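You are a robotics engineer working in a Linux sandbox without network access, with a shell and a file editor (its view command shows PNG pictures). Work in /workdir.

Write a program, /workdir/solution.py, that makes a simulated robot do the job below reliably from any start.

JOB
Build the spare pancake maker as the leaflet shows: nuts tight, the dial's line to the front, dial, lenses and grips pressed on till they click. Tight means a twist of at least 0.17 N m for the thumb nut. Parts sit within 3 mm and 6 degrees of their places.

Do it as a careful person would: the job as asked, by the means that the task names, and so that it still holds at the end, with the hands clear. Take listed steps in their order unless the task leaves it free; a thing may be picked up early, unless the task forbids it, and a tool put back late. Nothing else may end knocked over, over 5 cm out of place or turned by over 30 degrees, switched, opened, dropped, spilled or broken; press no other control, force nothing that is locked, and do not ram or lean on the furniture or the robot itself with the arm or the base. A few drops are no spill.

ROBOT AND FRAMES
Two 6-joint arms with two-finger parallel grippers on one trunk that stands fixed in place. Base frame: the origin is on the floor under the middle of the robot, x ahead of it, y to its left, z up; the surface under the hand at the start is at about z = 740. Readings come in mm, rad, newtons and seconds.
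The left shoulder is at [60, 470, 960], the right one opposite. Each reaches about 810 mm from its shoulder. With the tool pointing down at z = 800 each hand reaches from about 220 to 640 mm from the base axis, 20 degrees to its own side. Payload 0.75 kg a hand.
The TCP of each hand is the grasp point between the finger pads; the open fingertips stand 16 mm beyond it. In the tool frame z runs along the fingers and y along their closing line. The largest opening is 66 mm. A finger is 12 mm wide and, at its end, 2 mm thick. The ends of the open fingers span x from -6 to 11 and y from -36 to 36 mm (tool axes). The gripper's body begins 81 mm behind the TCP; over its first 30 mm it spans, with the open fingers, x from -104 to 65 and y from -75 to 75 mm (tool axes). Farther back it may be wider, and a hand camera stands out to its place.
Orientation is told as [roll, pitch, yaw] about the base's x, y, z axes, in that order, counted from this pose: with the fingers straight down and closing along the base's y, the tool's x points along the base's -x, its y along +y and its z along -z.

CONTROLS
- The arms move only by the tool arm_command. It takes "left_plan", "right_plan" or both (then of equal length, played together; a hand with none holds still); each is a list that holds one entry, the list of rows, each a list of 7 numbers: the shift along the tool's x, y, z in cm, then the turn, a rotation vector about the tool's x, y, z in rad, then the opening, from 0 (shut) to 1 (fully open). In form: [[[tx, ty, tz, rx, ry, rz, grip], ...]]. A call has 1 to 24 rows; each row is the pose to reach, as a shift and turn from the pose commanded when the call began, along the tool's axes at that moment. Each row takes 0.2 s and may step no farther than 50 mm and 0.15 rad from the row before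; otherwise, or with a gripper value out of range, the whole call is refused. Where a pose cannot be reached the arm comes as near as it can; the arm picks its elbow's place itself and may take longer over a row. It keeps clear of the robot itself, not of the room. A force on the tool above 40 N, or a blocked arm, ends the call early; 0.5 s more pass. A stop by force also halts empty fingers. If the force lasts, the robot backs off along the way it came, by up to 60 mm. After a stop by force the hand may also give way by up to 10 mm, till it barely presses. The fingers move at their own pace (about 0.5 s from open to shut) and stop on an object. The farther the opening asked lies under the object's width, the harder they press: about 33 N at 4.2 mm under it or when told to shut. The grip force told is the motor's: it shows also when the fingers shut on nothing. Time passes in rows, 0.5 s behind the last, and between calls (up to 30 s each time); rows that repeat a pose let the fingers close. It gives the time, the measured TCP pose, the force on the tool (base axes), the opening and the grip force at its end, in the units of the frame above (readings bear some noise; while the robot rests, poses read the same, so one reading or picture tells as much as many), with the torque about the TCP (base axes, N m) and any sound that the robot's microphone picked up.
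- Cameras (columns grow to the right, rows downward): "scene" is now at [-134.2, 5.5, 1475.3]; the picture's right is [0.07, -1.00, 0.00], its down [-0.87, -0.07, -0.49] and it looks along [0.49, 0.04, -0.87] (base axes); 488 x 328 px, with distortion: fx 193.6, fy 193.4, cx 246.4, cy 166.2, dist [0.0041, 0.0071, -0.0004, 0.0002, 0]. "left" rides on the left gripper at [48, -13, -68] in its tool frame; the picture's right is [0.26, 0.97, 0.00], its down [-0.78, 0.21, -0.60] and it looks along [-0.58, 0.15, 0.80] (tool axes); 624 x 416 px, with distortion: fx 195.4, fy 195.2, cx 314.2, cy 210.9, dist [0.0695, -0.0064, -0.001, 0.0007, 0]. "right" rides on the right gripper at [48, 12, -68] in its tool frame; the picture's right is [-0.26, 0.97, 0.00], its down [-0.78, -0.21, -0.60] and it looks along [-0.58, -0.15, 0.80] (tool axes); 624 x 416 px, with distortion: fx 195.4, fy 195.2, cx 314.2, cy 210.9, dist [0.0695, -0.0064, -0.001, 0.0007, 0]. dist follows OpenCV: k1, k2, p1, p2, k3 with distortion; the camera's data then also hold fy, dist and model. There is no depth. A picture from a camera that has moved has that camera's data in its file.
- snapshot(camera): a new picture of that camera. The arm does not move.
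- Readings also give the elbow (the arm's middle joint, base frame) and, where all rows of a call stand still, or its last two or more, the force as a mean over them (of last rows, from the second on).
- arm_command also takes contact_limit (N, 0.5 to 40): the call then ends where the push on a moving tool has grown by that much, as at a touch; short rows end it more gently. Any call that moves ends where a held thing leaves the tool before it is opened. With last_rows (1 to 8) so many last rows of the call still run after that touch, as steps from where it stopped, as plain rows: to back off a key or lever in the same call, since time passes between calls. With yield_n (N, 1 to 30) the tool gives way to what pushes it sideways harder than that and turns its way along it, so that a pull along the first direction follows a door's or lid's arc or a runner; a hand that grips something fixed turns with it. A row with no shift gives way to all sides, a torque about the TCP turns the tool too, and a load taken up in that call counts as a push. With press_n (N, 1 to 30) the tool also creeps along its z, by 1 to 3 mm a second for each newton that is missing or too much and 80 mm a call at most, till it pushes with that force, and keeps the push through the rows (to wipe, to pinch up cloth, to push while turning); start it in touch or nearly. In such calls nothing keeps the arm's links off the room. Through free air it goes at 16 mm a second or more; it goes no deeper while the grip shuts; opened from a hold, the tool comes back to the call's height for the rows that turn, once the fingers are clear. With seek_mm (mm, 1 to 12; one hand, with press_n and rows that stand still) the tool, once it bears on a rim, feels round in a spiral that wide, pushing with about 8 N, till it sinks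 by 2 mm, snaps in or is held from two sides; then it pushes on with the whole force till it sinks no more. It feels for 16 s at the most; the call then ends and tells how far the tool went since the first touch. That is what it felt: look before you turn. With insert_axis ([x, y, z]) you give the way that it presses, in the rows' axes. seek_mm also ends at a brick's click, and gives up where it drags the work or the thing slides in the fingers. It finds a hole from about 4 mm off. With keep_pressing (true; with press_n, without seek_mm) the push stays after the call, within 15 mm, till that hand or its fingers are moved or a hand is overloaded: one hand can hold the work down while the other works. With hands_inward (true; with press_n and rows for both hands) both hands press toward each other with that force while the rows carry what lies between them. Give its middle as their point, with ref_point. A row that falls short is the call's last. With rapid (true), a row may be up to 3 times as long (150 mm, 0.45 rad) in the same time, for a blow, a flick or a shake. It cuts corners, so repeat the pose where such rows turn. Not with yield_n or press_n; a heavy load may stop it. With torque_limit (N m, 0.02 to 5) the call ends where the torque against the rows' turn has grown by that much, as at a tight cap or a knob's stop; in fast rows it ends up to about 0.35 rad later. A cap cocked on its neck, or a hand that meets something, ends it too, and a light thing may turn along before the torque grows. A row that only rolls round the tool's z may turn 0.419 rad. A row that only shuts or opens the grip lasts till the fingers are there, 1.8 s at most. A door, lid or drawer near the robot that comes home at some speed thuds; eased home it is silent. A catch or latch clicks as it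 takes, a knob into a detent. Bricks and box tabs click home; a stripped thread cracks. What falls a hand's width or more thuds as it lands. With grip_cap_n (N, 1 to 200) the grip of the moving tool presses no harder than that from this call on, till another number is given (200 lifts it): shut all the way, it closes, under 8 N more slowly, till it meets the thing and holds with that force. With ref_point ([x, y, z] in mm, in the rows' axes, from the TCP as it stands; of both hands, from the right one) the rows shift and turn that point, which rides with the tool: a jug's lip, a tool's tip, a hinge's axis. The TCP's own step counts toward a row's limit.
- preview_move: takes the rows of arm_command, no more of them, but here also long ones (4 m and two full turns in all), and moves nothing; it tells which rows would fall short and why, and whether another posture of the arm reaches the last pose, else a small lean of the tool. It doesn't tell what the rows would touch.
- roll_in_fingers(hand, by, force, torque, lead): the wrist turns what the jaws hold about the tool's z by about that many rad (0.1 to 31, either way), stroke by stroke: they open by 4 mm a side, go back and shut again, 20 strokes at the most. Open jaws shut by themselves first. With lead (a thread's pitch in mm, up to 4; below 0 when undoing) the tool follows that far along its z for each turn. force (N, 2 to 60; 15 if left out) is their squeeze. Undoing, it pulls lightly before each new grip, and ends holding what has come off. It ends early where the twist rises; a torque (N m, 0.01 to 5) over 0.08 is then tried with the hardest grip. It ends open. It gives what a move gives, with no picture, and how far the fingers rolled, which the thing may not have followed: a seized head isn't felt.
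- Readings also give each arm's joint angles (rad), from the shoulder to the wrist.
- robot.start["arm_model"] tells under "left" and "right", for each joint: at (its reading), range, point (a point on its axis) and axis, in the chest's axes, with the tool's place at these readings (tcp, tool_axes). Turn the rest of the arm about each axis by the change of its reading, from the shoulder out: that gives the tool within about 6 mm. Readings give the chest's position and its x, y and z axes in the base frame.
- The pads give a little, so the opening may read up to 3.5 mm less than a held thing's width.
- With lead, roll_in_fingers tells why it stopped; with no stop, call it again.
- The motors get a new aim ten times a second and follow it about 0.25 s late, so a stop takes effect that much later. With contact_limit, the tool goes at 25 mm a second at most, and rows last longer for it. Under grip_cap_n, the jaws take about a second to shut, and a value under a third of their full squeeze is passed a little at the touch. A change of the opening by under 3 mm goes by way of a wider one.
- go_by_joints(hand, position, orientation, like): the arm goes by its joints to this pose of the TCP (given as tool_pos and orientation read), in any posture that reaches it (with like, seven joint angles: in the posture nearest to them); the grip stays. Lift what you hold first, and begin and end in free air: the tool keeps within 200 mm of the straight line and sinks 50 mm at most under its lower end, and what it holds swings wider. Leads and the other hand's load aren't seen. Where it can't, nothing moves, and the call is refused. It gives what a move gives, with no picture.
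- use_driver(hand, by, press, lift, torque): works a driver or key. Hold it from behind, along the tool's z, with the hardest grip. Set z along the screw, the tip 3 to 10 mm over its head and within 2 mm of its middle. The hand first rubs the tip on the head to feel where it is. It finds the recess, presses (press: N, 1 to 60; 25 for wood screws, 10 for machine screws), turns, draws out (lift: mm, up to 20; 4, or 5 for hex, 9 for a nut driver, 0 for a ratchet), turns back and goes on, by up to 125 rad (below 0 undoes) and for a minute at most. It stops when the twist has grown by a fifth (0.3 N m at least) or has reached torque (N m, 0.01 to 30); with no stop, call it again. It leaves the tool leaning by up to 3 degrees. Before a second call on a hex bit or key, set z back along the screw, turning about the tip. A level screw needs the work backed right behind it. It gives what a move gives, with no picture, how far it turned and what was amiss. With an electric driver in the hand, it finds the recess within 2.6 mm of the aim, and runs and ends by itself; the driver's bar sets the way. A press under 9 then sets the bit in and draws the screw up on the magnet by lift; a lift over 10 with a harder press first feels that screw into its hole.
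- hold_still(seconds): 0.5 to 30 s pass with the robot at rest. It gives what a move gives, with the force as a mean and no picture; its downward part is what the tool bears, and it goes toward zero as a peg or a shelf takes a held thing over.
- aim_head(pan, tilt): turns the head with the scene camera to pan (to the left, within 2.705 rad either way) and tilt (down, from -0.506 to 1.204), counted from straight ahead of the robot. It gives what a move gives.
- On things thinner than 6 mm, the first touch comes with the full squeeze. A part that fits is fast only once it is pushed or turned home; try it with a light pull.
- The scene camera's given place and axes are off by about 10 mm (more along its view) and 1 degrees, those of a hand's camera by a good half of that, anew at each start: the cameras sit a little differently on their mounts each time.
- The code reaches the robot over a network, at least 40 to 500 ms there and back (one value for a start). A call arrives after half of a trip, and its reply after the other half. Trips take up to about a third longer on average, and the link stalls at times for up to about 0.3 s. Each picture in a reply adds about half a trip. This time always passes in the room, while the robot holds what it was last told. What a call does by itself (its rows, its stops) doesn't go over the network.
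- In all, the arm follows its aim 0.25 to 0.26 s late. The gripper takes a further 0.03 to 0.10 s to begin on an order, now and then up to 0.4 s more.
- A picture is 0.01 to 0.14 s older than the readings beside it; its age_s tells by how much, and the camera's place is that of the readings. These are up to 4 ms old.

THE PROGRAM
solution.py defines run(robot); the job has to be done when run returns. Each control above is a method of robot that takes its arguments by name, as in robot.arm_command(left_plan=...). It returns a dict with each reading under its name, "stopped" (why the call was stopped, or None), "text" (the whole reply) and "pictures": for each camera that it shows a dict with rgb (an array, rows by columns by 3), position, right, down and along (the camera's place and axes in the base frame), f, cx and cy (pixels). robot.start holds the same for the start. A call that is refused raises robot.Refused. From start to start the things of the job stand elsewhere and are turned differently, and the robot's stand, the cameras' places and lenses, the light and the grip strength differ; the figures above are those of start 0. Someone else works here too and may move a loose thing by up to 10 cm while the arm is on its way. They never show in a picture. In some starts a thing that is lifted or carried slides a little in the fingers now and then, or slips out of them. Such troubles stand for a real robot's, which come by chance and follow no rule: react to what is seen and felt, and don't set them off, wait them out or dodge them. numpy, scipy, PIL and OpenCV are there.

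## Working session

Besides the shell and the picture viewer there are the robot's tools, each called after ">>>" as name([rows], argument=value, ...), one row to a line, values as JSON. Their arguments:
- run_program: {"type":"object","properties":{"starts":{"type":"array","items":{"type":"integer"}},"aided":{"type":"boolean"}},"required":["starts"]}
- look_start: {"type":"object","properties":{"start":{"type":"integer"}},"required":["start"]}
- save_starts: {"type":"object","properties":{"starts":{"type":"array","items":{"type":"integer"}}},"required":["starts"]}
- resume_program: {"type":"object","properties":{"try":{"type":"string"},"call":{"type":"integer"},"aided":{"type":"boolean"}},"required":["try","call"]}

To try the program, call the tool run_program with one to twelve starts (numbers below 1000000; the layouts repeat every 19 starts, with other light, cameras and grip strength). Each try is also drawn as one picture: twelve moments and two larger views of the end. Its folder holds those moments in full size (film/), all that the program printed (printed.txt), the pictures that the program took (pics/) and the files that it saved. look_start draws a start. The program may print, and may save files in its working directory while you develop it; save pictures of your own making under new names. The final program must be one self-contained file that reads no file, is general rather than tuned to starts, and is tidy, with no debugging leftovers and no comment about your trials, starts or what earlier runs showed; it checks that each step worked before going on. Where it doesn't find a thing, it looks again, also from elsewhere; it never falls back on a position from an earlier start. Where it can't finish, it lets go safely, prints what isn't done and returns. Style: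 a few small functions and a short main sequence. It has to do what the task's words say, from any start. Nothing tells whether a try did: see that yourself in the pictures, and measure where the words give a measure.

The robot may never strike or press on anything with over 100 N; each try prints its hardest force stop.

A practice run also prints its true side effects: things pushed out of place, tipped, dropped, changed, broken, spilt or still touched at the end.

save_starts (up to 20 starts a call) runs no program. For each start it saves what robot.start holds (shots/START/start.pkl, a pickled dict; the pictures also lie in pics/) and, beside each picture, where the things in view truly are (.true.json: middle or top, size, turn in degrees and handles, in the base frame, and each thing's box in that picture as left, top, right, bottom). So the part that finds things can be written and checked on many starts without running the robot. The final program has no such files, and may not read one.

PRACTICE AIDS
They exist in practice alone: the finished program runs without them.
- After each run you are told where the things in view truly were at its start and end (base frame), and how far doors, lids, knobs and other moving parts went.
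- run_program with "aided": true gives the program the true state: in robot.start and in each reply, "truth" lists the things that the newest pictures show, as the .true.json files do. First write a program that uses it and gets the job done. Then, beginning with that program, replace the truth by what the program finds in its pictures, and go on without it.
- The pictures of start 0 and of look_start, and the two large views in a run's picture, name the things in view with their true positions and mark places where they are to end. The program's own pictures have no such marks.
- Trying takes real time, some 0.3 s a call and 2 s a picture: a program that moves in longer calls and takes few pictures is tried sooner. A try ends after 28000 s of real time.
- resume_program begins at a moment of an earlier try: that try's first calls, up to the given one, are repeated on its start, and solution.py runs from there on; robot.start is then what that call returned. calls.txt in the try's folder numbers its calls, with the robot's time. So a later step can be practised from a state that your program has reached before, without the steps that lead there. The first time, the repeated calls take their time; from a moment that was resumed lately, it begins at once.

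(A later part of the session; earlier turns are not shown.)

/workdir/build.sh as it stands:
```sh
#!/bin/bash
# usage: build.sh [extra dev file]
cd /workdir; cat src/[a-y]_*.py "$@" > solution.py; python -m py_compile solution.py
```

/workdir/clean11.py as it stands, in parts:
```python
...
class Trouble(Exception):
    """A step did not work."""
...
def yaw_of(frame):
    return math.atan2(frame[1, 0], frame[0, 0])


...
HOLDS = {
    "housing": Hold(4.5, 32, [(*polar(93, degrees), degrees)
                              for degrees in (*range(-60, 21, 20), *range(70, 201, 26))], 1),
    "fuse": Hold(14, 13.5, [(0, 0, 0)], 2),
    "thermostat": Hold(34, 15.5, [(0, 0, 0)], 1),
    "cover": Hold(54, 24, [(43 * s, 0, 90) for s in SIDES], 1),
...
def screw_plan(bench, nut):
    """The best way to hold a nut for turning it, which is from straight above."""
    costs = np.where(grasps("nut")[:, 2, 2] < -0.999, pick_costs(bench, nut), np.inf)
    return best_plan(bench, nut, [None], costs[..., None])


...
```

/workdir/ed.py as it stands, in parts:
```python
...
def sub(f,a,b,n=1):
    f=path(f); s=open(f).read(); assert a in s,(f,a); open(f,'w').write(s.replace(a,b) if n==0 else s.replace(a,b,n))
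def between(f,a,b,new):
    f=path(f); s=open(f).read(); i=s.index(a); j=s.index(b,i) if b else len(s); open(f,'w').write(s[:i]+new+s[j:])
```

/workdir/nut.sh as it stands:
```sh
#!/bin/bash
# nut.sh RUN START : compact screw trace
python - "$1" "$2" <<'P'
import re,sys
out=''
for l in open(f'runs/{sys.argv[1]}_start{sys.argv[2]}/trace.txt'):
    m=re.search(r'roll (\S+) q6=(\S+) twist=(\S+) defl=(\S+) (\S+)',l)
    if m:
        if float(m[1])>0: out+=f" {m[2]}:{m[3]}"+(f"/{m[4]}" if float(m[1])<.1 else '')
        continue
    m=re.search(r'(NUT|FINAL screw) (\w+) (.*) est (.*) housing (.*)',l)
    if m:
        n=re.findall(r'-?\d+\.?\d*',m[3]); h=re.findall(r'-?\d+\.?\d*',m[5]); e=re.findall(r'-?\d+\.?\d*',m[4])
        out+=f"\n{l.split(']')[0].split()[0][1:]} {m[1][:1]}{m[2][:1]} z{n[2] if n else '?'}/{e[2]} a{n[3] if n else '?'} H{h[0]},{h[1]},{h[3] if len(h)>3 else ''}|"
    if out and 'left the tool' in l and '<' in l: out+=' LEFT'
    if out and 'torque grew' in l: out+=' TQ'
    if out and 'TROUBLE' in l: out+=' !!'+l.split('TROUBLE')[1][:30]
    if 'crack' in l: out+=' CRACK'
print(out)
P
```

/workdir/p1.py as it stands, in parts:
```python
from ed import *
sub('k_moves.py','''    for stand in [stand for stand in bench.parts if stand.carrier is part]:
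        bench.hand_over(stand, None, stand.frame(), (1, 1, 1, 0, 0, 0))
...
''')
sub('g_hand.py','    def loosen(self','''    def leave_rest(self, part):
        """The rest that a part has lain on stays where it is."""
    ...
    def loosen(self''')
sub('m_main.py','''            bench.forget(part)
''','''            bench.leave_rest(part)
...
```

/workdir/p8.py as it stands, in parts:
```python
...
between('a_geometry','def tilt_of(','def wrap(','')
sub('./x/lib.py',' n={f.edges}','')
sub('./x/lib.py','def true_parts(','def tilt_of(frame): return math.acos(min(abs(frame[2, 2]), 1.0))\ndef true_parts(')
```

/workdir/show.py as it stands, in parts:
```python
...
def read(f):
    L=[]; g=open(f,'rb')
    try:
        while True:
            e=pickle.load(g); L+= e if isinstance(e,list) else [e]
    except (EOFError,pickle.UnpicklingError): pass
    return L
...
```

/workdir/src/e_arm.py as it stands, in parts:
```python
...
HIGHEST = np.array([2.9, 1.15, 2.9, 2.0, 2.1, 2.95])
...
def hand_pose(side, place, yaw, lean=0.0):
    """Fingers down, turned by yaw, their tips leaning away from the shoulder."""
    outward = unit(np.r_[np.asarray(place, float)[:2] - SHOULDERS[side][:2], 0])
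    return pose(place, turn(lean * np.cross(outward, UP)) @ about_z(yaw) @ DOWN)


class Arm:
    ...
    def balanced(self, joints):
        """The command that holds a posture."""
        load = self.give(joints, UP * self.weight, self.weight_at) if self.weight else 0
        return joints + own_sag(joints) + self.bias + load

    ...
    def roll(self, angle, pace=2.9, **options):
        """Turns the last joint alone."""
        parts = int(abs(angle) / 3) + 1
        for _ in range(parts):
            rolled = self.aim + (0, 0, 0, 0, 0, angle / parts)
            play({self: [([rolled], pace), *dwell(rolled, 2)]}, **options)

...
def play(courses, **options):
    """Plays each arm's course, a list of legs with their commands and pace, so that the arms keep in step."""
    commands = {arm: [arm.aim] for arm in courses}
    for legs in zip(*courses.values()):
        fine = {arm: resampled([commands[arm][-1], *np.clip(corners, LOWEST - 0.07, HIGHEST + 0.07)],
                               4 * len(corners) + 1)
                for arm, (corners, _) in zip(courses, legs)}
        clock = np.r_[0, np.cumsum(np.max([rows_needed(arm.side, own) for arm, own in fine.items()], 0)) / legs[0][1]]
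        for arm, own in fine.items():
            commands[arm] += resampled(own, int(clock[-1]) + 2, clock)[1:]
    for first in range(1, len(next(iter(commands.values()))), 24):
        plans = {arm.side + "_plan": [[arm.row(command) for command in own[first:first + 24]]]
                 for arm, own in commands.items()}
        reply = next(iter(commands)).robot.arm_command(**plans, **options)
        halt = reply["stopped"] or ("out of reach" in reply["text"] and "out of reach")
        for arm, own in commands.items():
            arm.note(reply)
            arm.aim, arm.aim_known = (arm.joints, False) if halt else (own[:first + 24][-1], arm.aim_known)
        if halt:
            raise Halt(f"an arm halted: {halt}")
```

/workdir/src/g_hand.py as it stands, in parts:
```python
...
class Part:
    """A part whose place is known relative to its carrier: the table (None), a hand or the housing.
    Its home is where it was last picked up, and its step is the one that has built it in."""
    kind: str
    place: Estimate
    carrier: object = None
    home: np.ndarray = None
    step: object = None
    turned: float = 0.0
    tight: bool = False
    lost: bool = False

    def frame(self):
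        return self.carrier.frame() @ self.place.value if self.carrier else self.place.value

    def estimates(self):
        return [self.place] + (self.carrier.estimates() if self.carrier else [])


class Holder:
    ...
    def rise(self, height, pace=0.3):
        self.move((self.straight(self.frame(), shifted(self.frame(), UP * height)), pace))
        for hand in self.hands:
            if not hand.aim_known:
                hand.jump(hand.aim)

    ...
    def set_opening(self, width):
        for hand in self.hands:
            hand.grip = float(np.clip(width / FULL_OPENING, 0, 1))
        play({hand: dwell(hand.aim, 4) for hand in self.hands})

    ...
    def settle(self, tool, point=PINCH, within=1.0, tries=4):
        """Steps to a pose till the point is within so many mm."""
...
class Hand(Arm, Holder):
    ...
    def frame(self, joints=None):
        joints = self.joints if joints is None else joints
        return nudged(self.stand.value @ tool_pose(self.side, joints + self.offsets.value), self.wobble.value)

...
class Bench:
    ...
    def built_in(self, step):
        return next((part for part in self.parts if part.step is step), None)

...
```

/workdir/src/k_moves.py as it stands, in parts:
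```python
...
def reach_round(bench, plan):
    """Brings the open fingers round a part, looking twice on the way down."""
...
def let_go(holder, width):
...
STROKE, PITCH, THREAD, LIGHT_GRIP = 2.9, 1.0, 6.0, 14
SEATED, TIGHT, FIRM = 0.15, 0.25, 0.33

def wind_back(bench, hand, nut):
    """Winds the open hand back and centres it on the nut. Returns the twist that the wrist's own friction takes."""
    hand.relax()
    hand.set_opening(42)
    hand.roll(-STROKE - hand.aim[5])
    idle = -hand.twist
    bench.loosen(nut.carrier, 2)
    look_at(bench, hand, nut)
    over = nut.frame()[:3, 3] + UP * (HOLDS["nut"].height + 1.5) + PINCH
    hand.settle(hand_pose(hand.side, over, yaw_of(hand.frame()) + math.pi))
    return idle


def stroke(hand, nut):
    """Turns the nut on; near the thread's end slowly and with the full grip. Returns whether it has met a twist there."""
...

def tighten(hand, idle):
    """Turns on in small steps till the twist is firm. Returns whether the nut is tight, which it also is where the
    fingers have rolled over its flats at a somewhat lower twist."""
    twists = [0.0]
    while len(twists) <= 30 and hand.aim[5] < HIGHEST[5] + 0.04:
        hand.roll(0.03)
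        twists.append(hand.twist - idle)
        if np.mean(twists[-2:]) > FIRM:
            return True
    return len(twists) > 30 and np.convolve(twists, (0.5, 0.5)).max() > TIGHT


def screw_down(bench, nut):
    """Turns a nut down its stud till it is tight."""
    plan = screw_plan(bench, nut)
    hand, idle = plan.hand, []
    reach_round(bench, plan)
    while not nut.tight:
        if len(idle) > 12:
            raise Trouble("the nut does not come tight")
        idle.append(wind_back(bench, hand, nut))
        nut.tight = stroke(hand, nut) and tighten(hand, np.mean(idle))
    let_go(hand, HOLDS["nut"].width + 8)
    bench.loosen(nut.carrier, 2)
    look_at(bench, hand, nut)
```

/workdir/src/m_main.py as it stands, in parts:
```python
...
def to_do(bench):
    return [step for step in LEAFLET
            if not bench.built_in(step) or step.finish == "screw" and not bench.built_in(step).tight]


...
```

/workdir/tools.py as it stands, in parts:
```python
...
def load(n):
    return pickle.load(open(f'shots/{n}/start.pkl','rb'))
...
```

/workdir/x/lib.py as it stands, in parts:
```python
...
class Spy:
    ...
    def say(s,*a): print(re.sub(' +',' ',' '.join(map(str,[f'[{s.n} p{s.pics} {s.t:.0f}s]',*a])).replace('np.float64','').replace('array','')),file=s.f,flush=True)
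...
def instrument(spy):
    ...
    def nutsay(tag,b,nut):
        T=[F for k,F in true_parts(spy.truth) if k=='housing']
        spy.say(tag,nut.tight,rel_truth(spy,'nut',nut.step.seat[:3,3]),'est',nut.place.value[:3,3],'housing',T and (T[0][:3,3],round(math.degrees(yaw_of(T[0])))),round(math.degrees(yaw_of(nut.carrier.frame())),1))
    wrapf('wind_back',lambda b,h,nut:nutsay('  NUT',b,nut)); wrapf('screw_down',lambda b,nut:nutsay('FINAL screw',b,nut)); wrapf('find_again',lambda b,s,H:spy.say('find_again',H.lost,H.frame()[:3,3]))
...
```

```bash
cd /workdir; for s in 76 80; do echo "=== $s"; grep -E "NUTTEST|LIMIT|GRIP|STEPS|RIF|TROUBLE|FINAL" runs/029_start$s/trace.txt | cut -c1-330; ./nut.sh 029 $s | cut -c1-160; done
```

```text
=== 76
[248 p65 582s] FINAL plate [-0.2 -0.2 -0.1] [ 0. -0. 0.4] truth (([-0.5, -0.2, 42. ]), 0, 0) wall 957 cpu 61
[276 p71 643s] FINAL nut [-0.1 0.1 0. ] [0. 0. 0.] truth (([-76. , -76.4, 53. ]), 40, 0) wall 1074 cpu 65
[364 p81 878s] NUTTEST left idle 0.0675
[374 p82 898s] LIMIT 0.17 from -0.02 went 0.40 stopped in row 17 (left hand): the held thing left the tool; the commanded pose is now the meas
[384 p83 918s] LIMIT 0.21 from -0.02 went 0.35 stopped in row 15 (left hand): the torque grew by the amount asked; the commanded pose is now t
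[391 p84 933s] LIMIT 0.25 from 0.08 went 0.38 stopped in row 16 (left hand): the torque grew by the amount asked; the commanded pose is now t
[399 p85 956s] LIMIT 0.3 from 0.00 went 1.09 None
[408 p86 981s] LIMIT 0.36 from 0.01 went 1.10 None
[416 p87 994s] GRIP [19.5, 23.2]
[444 p87 1037s] STEPS [17, 12, 6, 10, 5, 3, 3, -5, 7, 12, 29, 31, 36, 32, 27, 30, 27, 30, 22, 29, 18, 21, 15, 19, 17, 17, -3, 12] [11, 10, 6, 3, 5, 5, 1, -2, 3, 7, 12, 12, 15, 12, 9, 17, 9, 17, 12, 12, 11, 16, 5, 11, 16, 11, 0, 7]
[453 p88 1083s] RIF t: 1082.8 the twist at the wrist rose to the torque asked for
[458 p89 1090s] FINAL screw True (([-77.3, -76.9, 47. ]), 9, 0) est [-76.3 -76.3 47. ] housing (([418. , 43.5, 740. ]), -115) -114.5
[485 p95 1143s] FINAL nut [ 0.3 0.2 -0. ] [-0. 0. -0.] truth (([76.8, 75.5, 53. ]), -67, 0) wall 2155 cpu 82
[582 p105 1398s] NUTTEST right idle 0.08499999999999999
[593 p106 1421s] LIMIT 0.17 from 0.07 went 0.13 stopped in row 6 (right hand): the held thing left the tool; the commanded pose is now the meas
[604 p107 1451s] LIMIT 0.21 from 0.08 went 1.10 None
[613 p108 1477s] LIMIT 0.25 from 0.06 went 1.09 None
[623 p109 1495s] LIMIT 0.3 from 0.02 went 0.05 stopped in row 3 (right hand): the torque grew by the amount asked; the commanded pose is now t
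[630 p110 1517s] LIMIT 0.36 from 0.02 went 1.09 None
[640 p111 1533s] GRIP [20.4, 21.8]
[668 p111 1577s] STEPS [13, 19, 28, 34, 28, 32, 32, 32, 27, 30, 21, 27, 22, 16, 21, 19, 21, 9, 10, 9, 7, -7, 1, 9, 22, 26, 29, 32] [18, 18, 20, 27, 16, 22, 20, 18, 22, 22, 17, 19, 19, 16, 19, 14, 12, 6, 15, 6, 5, 1, 3, 7, 18, 18, 20, 22]
[679 p112 1611s] RIF t: 1610.6 the grip shut on nothing
[684 p113 1618s] FINAL screw True (([75.9, 76.5, 47. ]), -54, 0) est [76.6 76.4 46.9] housing (([412.7, 31. , 740. ]), -120) -119.1

290 NF z53./53. a40 H429.,18.5,-119| 2.89:0.08
299 NF z52./52.1 a68 H428.7,21.,-120| 2.89:0.10
308 NF z51./51.1 a111 H428.,24.5,-119| 2.89:0.11
317 NF z50./50.2 a156 H428.,28.5,-119| 2.89:0.12
327 NF z49./49.3 a-159 H427.,31.5,-119| 2.89:0.06
336 NF z48./48.4 a-115 H426.3,34.,-118| 2.89:0.07
349 NF z48./47.5 a-72 H424.5,37.5,-117| 2.89:0.22
362 NF z47./47. a18 H418.,44.5,-115| TQ -2.59:-0.17
372 NF z47./47. a18 H418.,45.5,-115| LEFT -2.48:-0.09
382 NF z47./47. a18 H418.,45.5,-115| TQ -2.56:-0.04 TQ
389 NF z47./47. a17 H418.,45.5,-115| TQ -2.52:-0.06 TQ
396 NF z47./47. a16 H418.,45.5,-115| -1.82:0.01
405 NF z47./47. a15 H418.,45.5,-115| -1.80:0.00
414 NF z47./47. a13 H417.2,46.,-114| -2.88:0.17/0.11 -2.84:0.12/0.10 -2.80:0.06/0.06 -2.76:0.10/0.03 -2.73:0.05/0.05 -2.69:0.03/0.05 -2.66:0.03/0.01 -2.62:-0.05
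450 NF z47./47. a10 H417.2,46.,-114| -0.01:0.07
458 FT z47./47. a9 H418.,43.5,-115|
499 NF z53./53. a-67 H418.,43.5,-115| 2.89:0.05
509 NF z53./52.1 a-25 H418.,43.5,-115| 2.89:0.09
518 NF z52./51.2 a20 H417.8,42.,-116| 2.89:0.09
527 NF z51./50.3 a65 H417.8,41.,-116| 2.89:0.09
537 NF z50./49.3 a110 H417.8,41.,-116| 2.90:0.11
546 NF z49./48.4 a155 H417.8,40.,-116| 2.89:0.09
561 NF z49./47.5 a-161 H416.8,39.,-116| 2.90:0.10
576 NF z48./47. a-114 H417.5,37.5,-117| TQ 2.50:-0.12
591 NF z47./47. a-44 H415.3,36.,-118| LEFT -2.78:-0.10
601 NF z47./47. a-44 H415.3,36.,-118| -1.81:0.11
610 NF z47./47. a-46 H414.,34.5,-119| -1.80:0.26
621 NF z47./46.9 a-49 H411.7,33.,-120| TQ -2.86:-0.10 TQ
627 NF z47./46.9 a-49 H411.7,33.,-120| -1.82:0.20
638 NF z47./46.9 a-51 H410.4,31.5,-121| -2.86:0.13/0.18 -2.83:0.19/0.18 -2.79:0.28/0.20 -2.76:0.34/0.27 -2.72:0.28/0.16 -2.69:0.32/0.22 -2.65:0.32/0.20 -2.62:0.
673 NF z47./46.9 a-54 H409.1,30.,-122| 0.01:0.09
684 FT z47./46.9 a-54 H412.7,31.,-120|
=== 80
[243 p63 497s] FINAL plate [-0.4 0.5 -0.1] [ 0. -0. -0.1] truth (([-1.3, 0.2, 42. ]), 0, 0) wall 880 cpu 87
[271 p69 547s] FINAL nut [-0. -0. 0.] [0. 0. 0.] truth (([-76.5, -77.5, 53. ]), 113, 0) wall 984 cpu 91
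[362 p79 759s] NUTTEST left idle 0.07250000000000001
[372 p80 776s] LIMIT 0.17 from 0.01 went 0.33 stopped in row 14 (left hand): the torque grew by the amount asked; the commanded pose is now t
[382 p81 792s] LIMIT 0.21 from -0.05 went 0.31 stopped in row 13 (left hand): the torque grew by the amount asked; the commanded pose is now t
[389 p82 807s] LIMIT 0.25 from 0.04 went 0.44 stopped in row 18 (left hand): the torque grew by the amount asked; the commanded pose is now t
[398 p83 824s] LIMIT 0.3 from 0.02 went 0.46 stopped in row 19 (left hand): the torque grew by the amount asked; the commanded pose is now t
[406 p84 840s] LIMIT 0.36 from 0.01 went 0.49 stopped in row 20 (left hand): the torque grew by the amount asked; the commanded pose is now t
[416 p85 853s] GRIP [32.7, 23.0]
[444 p85 887s] STEPS [22, 22, 19, 16, 14, 17, 10, 13, 5, 10, -6, 5, 14, 32, 42, 42, 46, 47, 46, 42, 41, 32, 33, 32, 29, 33, 22, 32] [11, 9, 9, 7, 9, 5, 6, 7, 2, 11, -1, 1, 6, 8, 20, 14, 19, 25, 16, 22, 20, 17, 14, 15, 7, 14, 9, 11]
[454 p86 917s] RIF t: 917.0 the twist at the wrist rose to the torque asked for
[459 p87 923s] FINAL screw True (([-76.3, -78. , 47. ]), 63, 0) est [-76.1 -76.6 47. ] housing (([451.8, 49.6, 740. ]), -123) -123.3
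[484 p93 966s] FINAL nut [ 0.6 -0.4 0.1] [ 0. -0. -0.] truth (([76.5, 76.1, 53. ]), -170, 0) wall 1935 cpu 108
[589 p103 1188s] NUTTEST right idle 0.07125000000000001
[600 p104 1212s] LIMIT 0.17 from -0.08 went 1.10 None
[610 p105 1231s] LIMIT 0.21 from -0.03 went 0.42 stopped in row 17 (right hand): the torque grew by the amount asked; the commanded pose is now 
[620 p106 1249s] LIMIT 0.25 from 0.00 went 0.40 stopped in row 16 (right hand): the torque grew by the amount asked; the commanded pose is now 
[627 p107 1262s] LIMIT 0.3 from -0.04 went 0.45 stopped in row 18 (right hand): the torque grew by the amount asked; the commanded pose is now 
[634 p108 1278s] LIMIT 0.36 from -0.01 went 0.59 stopped in row 24 (right hand): the torque grew by the amount asked; the commanded pose is now 
[641 p109 1287s] GRIP [32.4, 22.7]
[669 p109 1321s] STEPS [33, 32, 26, 18, 26, 25, 21, 14, 11, 11, 7, 4, 3, -2, 5, 9, 34, 30, 44, 45, 41, 41, 33, 35, 33, 34, 32, 34] [21, 21, 12, 14, 17, 9, 11, 16, 9, 3, 5, 1, 3, 2, 8, 4, 12, 19, 22, 17, 14, 17, 14, 13, 11, 14, 9, 18]
[678 p110 1346s] RIF t: 1346.0 the twist at the wrist rose to the torque asked for
[683 p111 1351s] FINAL screw True (([75.4, 76.7, 47. ]), 104, 0) est [76.9 76.1 47. ] housing (([437.9, 37.9, 740. ]), -129) -129.8

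284 NF z53./53. a113 H454.1,24.,-122| 2.89:0.10
295 NF z52./52.1 a163 H452.4,26.5,-121| 2.89:0.11
304 NF z51./51.2 a-150 H453.8,31.6,-123| 2.89:0.08
313 NF z50./50.2 a-104 H454.8,35.6,-123| 2.89:0.14
323 NF z49./49.3 a-56 H456.2,39.6,-125| 2.90:0.10
332 NF z49./48.4 a-10 H456.9,44.2,-126| 2.90:0.05
345 NF z48./47.5 a34 H456.2,46.6,-125| 2.88:0.23
360 NF z47./47. a80 H453.5,49.1,-124| TQ -2.61:-0.25
370 NF z47./47. a78 H452.8,49.6,-123| TQ -2.59:-0.04 TQ
380 NF z47./47. a77 H452.8,49.6,-123| TQ -2.59:-0.08 TQ
387 NF z47./47. a77 H452.8,49.6,-123| TQ -2.46:0.01 TQ
396 NF z47./47. a71 H452.8,49.6,-123| TQ -2.45:-0.06 TQ
404 NF z47./47. a71 H452.8,49.6,-123| TQ -2.40:0.00 TQ
414 NF z47./47. a68 H451.8,49.6,-123| -2.89:0.22/0.11 -2.85:0.22/0.09 -2.82:0.19/0.09 -2.78:0.16/0.07 -2.75:0.14/0.09 -2.71:0.17/0.05 -2.68:0.10/0.06 -2.64:0.13
450 NF z47./47. a63 H451.8,49.6,-123| 0.02:0.06
459 FT z47./47. a63 H451.8,49.6,-123|
500 NF z53./53.1 a-170 H451.8,49.6,-123| 2.89:0.12
512 NF z52./52.1 a-152 H449.8,48.6,-123| 2.89:0.13
521 NF z51./51.2 a-105 H449.5,48.1,-124| 2.89:0.04
531 NF z50./50.2 a-61 H448.5,47.1,-124| 2.89:0.10
543 NF z49./49.3 a-16 H448.5,45.1,-124| 2.89:0.12
555 NF z49./48.4 a30 H447.5,45.1,-124| 2.89:0.12
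571 NF z48./47.5 a74 H447.5,43.1,-124| 2.88:0.24
587 NF z47./47. a121 H446.2,41.6,-125| TQ -2.59:-0.36
597 NF z47./47. a119 H445.2,41.6,-125| -1.81:0.08
608 NF z47./47. a119 H445.2,41.6,-125| TQ -2.50:-0.09 TQ
618 NF z47./47. a118 H443.9,40.2,-126| TQ -2.50:-0.05 TQ
625 NF z47./47. a117 H443.9,40.2,-126| TQ -2.44:-0.03 TQ
632 NF z47./47. a114 H442.9,39.2,-126| TQ -2.31:-0.06 TQ
639 NF z47./47. a109 H440.2,38.3,-128| -2.88:0.33/0.21 -2.84:0.32/0.21 -2.80:0.26/0.12 -2.76:0.18/0.14 -2.73:0.26/0.17 -2.69:0.25/0.09 -2.65:0.21/0.11 -2.62:0.1
674 NF z47./47. a104 H438.9,37.9,-129| 0.01:0.08
683 FT z47./47. a104 H437.9,37.9,-129|
```

```bash
cd /workdir; grep -E "settle|LIMIT|NUT " runs/029_start80/trace.txt | sed -n '/NUTTEST/,$p' | head -0; awk '/^\[(54|55|56|57|58|59|60|61)[0-9] /' runs/029_start80/trace.txt | grep -E "settle|LIMIT|roll|<" | cut -c1-220
```

```text
[543 p100 1073s] settle 4 [-0.3 3.9 -2.4] -> [-0.1 -0.3 0.2] [ 0.3 0.4 -0.1] bias [-2.3 -1.1 -5.3 2.7 3.1 2.7]
[546 p100 1082s] roll 5.78 q6=2.89 twist=0.12 defl=0.11 22.1 {'torque_limit': 0.15}
[550 p100 1090s] roll -5.79 q6=-2.90 twist=-0.07 defl=-0.03 42.0 {}
[555 p101 1097s] settle 4 [-1.6 1.7 -1. ] -> [ 0.3 0.9 -0.5] [ 0.1 -0.1 0.1] bias [-2.3 2. -8.4 3.7 4.7 1. ]
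[562 p101 1125s] roll 5.80 q6=2.89 twist=0.12 defl=0.06 21.6 {'torque_limit': 0.15}
[566 p101 1133s] roll -5.80 q6=-2.90 twist=-0.06 defl=-0.05 41.7 {}
[571 p102 1140s] settle 4 [-2.9 0.2 -1.8] -> [0.9 0.7 1.5] [ 0.2 -0.5 0.1] bias [ -2. 3.3 -10.1 3.1 2.8 1.8]
[578 p102 1170s] roll 5.79 q6=2.88 twist=0.24 defl=0.17 21.3 {'torque_limit': 0.15}
[582 p102 1177s] roll -5.79 q6=-2.90 twist=-0.08 defl=-0.03 42.3 {}
[587 p103 1184s] settle 4 [-2.3 -0.1 0.5] -> [-0.5 -0.5 -1. ] [-0.4 -0.4 0.1] bias [-2. -0.7 -9.8 3.1 4.3 0.6]
[589 p103 1188s] < arm_command ['stopped in row 7 (right hand): the torque grew by the amount asked; the commanded pose is now the measured one'] stopped in row 7 (right hand): the torque grew by the amount asked; the co
[589 p103 1188s] roll 5.80 q6=-2.59 twist=-0.36 defl=0.00 21.3 {'torque_limit': 0.15}
[592 p103 1192s] roll -0.31 q6=-2.91 twist=-0.04 defl=0.08 42.3 {}
[597 p104 1199s] settle 4 [ -4.3 -5.5 -10.2] -> [-0.8 -1.6 -7.4] [-0.3 0.3 -0.4] bias [-2.3 16.5 0.7 0.4 1.3 5.4]
[600 p104 1212s] roll 1.10 q6=-1.81 twist=0.08 defl=0.15 0.0 {'torque_limit': 0.17}
[600 p104 1212s] LIMIT 0.17 from -0.08 went 1.10 None
[603 p104 1216s] roll -1.09 q6=-2.91 twist=-0.11 defl=0.08 41.7 {}
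[608 p105 1222s] settle 4 [ -3.3 -2.6 -12.5] -> [-1.5 -1.7 0.4] [-0.2 0. -0.3] bias [-2.3 15.4 5.3 0. -0.1 9.2]
[610 p105 1231s] < arm_command ['stopped in row 17 (right hand): the torque grew by the amount asked; the commanded pose is now the measured one'] stopped in row 17 (right hand): the torque grew by the amount asked; the 
[610 p105 1231s] roll 1.10 q6=-2.50 twist=-0.09 defl=0.00 21.6 {'torque_limit': 0.21}
[610 p105 1231s] LIMIT 0.21 from -0.03 went 0.42 stopped in row 17 (right hand): the torque grew by the amount asked; the commanded pose is now 
[613 p105 1235s] roll -0.41 q6=-2.90 twist=-0.07 defl=0.01 41.4 {}
[618 p106 1241s] settle 4 [-4.5 -2.5 -0.6] -> [-1.5 -0.4 -2.1] [-0.3 -0. 0.1] bias [-1.3 16.9 9.5 -0.1 -2.7 7.2]
```

```bash
cd /workdir; cat > t57.py <<'E'
import pickle,sys,numpy as np
np.set_printoptions(suppress=True,linewidth=200,precision=1)
exec(open('dev.py').read().split('def ')[0])
run,lo,hi=sys.argv[1],int(sys.argv[2]),int(sys.argv[3])
f=open(f'runs/{run}/log.pkl','rb')
while True:
    try: e=pickle.load(f)
    except EOFError: break
    if e['tag']=='move' and lo<=e['n']<=hi:
        print(e['n'],e['h'],'want',(e['goal']-e['q'])*1000,'left',(e['goal']-e['after'])*1000,'bias',e['bias']*1000,'q',np.round(e['q'],2).tolist())
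E
python t57.py 029_start80 576 612
```

```text
584 right want [  0.   -16.27  30.15   7.65 -19.94  -1.91] left [-0.03 -7.49  1.15 -0.1   8.05 -1.85] bias [ -2.02   3.34 -10.1    3.11   2.82   1.81] q [0.79, 0.97, 0.84, 0.01, 1.32, -2.9]
585 right want [ 0.   -6.89  0.   -0.13  8.92 -1.89] left [-0.07 -5.84  4.45 -0.12 -5.   -1.95] bias [-2.02  0.94 -9.85  3.09  4.19  1.5 ] q [0.79, 0.96, 0.87, 0.02, 1.3, -2.9]
586 right want [ 0.   -3.58  0.   -0.32 -0.7  -1.83] left [-0.04  0.26  0.43  0.56  6.18 -1.86] bias [-2.02 -0.83 -9.85  3.09  3.36  1.18] q [0.79, 0.96, 0.87, 0.02, 1.31, -2.9]
587 right want [ 0.    0.5   0.    0.45  6.56 -1.74] left [ 0.13  0.27  2.78 -0.44 -0.35 -1.68] bias [-2.02 -0.76 -9.85  3.09  4.36  0.87] q [0.79, 0.95, 0.87, 0.02, 1.3, -2.9]
594 right want [  0.    -2.28  39.01  -4.52 -16.66   0.89] left [ 0.39 18.74 16.59 -4.38 -4.33  7.64] bias [-2.02 -0.68 -9.85  3.09  4.31  0.6 ] q [0.79, 0.95, 0.84, 0.02, 1.32, -2.91]
595 right want [ 0.   18.71 16.59 -3.35 -4.13  7.11] left [ 0.12 14.31 11.06 -3.43 -4.11  7.12] bias [-2.02  5.41 -5.54  1.98  3.56  1.92] q [0.79, 0.93, 0.87, 0.02, 1.3, -2.91]
596 right want [ 0.   14.4  11.06 -3.1  -4.69  6.88] left [ 0.23 12.06 11.04 -2.93 -0.98  6.94] bias [-2.02  9.97 -3.02  1.21  2.85  3.15] q [0.79, 0.93, 0.87, 0.02, 1.3, -2.91]
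597 right want [  4.02  12.    11.04 -13.63  -1.15  13.27] left [-0.74  9.13  7.42 -0.91 -8.41  6.42] bias [-2.02 13.7  -0.74  0.61  2.69  4.32] q [0.79, 0.93, 0.87, 0.02, 1.3, -2.91]
605 right want [  0.    10.7   21.87   2.22 -16.47  -0.5 ] left [-0.3   6.17  4.82 -0.86  6.63  6.63] bias [-2.34 16.53  0.7   0.44  1.26  5.42] q [0.79, 0.94, 0.86, 0.01, 1.32, -2.91]
606 right want [ 0.    8.67  0.   -1.73 10.61  7.11] left [ 0.54  7.1   1.59  1.42 -3.39  7.02] bias [-2.34 18.47  1.61  0.27  2.4   6.55] q [0.79, 0.94, 0.88, 0.01, 1.29, -2.91]
607 right want [ 0.    7.95  0.    2.94 -1.88  6.11] left [-0.32 -8.17 10.03 -1.85 -6.83  4.27] bias [-2.34 20.63  1.61  0.53  1.83  7.74] q [0.79, 0.94, 0.88, 0.01, 1.31, -2.91]
608 right want [  0.   -11.47  16.44  -2.71 -13.08   4.75] left [ 0.04 -9.3  16.68 -0.95 -4.74  4.69] bias [-2.34 18.21  1.61  0.21  0.7   8.44] q [0.79, 0.96, 0.87, 0.01, 1.31, -2.91]
```

```bash
cd /workdir; cat > p10.py <<'E'
from ed import *
sub('e_arm.py','''            arm.aim, arm.aim_known = (arm.joints, False) if halt else (own[:first + 24][-1], arm.aim_known)
''','''            arm.aim = arm.balanced(arm.joints) if halt else own[:first + 24][-1]
            arm.aim_known = arm.aim_known and not halt
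''')
sub('k_moves.py','SEATED, TIGHT, FIRM = 0.15, 0.25, 0.33','SEATED, TIGHT, FIRM = 0.15, 0.21, 0.3')
sub('k_moves.py','''    hand.set_opening(42)
    hand.roll(-STROKE''','''    hand.set_opening(42)
    if not hand.aim_known:
        hand.rise(4)
    hand.roll(-STROKE''')
sub('k_moves.py','''    hand.settle(hand_pose(hand.side, over, yaw_of(hand.frame()) + math.pi))
''','''    hand.settle(hand_pose(hand.side, over, yaw_of(hand.frame()) + math.pi), tries=5)
''')
between('k_moves.py','def tighten(hand, idle):','    let_go(hand, HOLDS["nut"].width + 8)','''def tighten(hand, idle):
    """Turns on in small steps till the twist is firm or the fingers begin to roll over the nut's flats.
    Returns the greatest twist."""
    twists, greatest = [0.0], 0.0
    with contextlib.suppress(Halt):
        while len(twists) <= 30 and hand.aim[5] < HIGHEST[5] + 0.04:
            hand.roll(0.03)
            twists.append(hand.twist - idle)
            greatest = max(greatest, np.mean(twists[-2:]))
            if greatest > FIRM or greatest > max(TIGHT, np.mean(twists[-3:]) + 0.07):
                break
    return greatest


def screw_down(bench, nut):
    """Turns a nut down its stud till it has taken a firm twist, or twice one that is well over what is asked."""
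    plan = screw_plan(bench, nut)
    hand, idle = plan.hand, []
    reach_round(bench, plan)
    while not is_tight(nut):
        if len(idle) > 12:
            raise Trouble("the nut does not come tight")
        idle.append(wind_back(bench, hand, nut))
        if stroke(hand, nut):
            nut.twists += (tighten(hand, np.mean(idle)),)
''')
sub('k_moves.py','''def screw_down(bench, nut):
    """Turns a nut down its stud till it has taken a firm twist, or twice one that is well over what is asked."""''','''def is_tight(nut):
    """Whether a nut has taken a firm twist, or twice one that is safely over what is asked."""
    return sum((twist > TIGHT) + int(twist > FIRM) for twist in nut.twists) >= 2


def screw_down(bench, nut):
    """Turns a nut down its stud till it is tight."""''')
sub('g_hand.py','    tight: bool = False\n','    twists: tuple = ()\n')
sub('m_main.py','not bench.built_in(step).tight]','not is_tight(bench.built_in(step))]')
sub('./x/lib.py','spy.say(tag,nut.tight,','spy.say(tag,is_tight(nut),')
E
cat ed.py; python p10.py; sed -n '/^def tighten/,$p' src/k_moves.py; export OMP_NUM_THREADS=1; timeout 560 python mock.py 3 FIRST=11 | tail -3
```

```text
def path(f): return f if '/' in f else 'src/'+f+('' if f.endswith('.py') else '.py')
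def sub(f,a,b,n=1):
    f=path(f); s=open(f).read(); assert a in s,(f,a); open(f,'w').write(s.replace(a,b) if n==0 else s.replace(a,b,n))
def between(f,a,b,new):
    f=path(f); s=open(f).read(); i=s.index(a); j=s.index(b,i) if b else len(s); open(f,'w').write(s[:i]+new+s[j:])
def tighten(hand, idle):
    """Turns on in small steps till the twist is firm or the fingers begin to roll over the nut's flats.
    Returns the greatest twist."""
    twists, greatest = [0.0], 0.0
    with contextlib.suppress(Halt):
        while len(twists) <= 30 and hand.aim[5] < HIGHEST[5] + 0.04:
            hand.roll(0.03)
            twists.append(hand.twist - idle)
            greatest = max(greatest, np.mean(twists[-2:]))
            if greatest > FIRM or greatest > max(TIGHT, np.mean(twists[-3:]) + 0.07):
                break
    return greatest


def is_tight(nut):
    """Whether a nut has taken a firm twist, or twice one that is safely over what is asked."""
    return sum((twist > TIGHT) + int(twist > FIRM) for twist in nut.twists) >= 2


def screw_down(bench, nut):
    """Turns a nut down its stud till it is tight."""
    plan = screw_plan(bench, nut)
    hand, idle = plan.hand, []
    reach_round(bench, plan)
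    while not is_tight(nut):
        if len(idle) > 12:
            raise Trouble("the nut does not come tight")
        idle.append(wind_back(bench, hand, nut))
        if stroke(hand, nut):
            nut.twists += (tighten(hand, np.mean(idle)),)
    let_go(hand, HOLDS["nut"].width + 8)
    bench.loosen(nut.carrier, 2)
    look_at(bench, hand, nut)
The pancake maker is built.
3 ['FIRST=11'] t 899 unused [] not in: ['thermostat', 'fuse', 'cover', 'shield', 'insulator', 'insulator', 'insulator', 'element', 'dial', 'red lens', 'green lens'] nuts [np.float64(0.22), np.float64(0.21)] cpu 113 MB 207
```

```bash
cd /workdir; ./build.sh; cp solution.py clean12.py; rm -rf src_old12; cp -r src src_old12; wc solution.py
```

```text
 2124 12017 99114 solution.py
```

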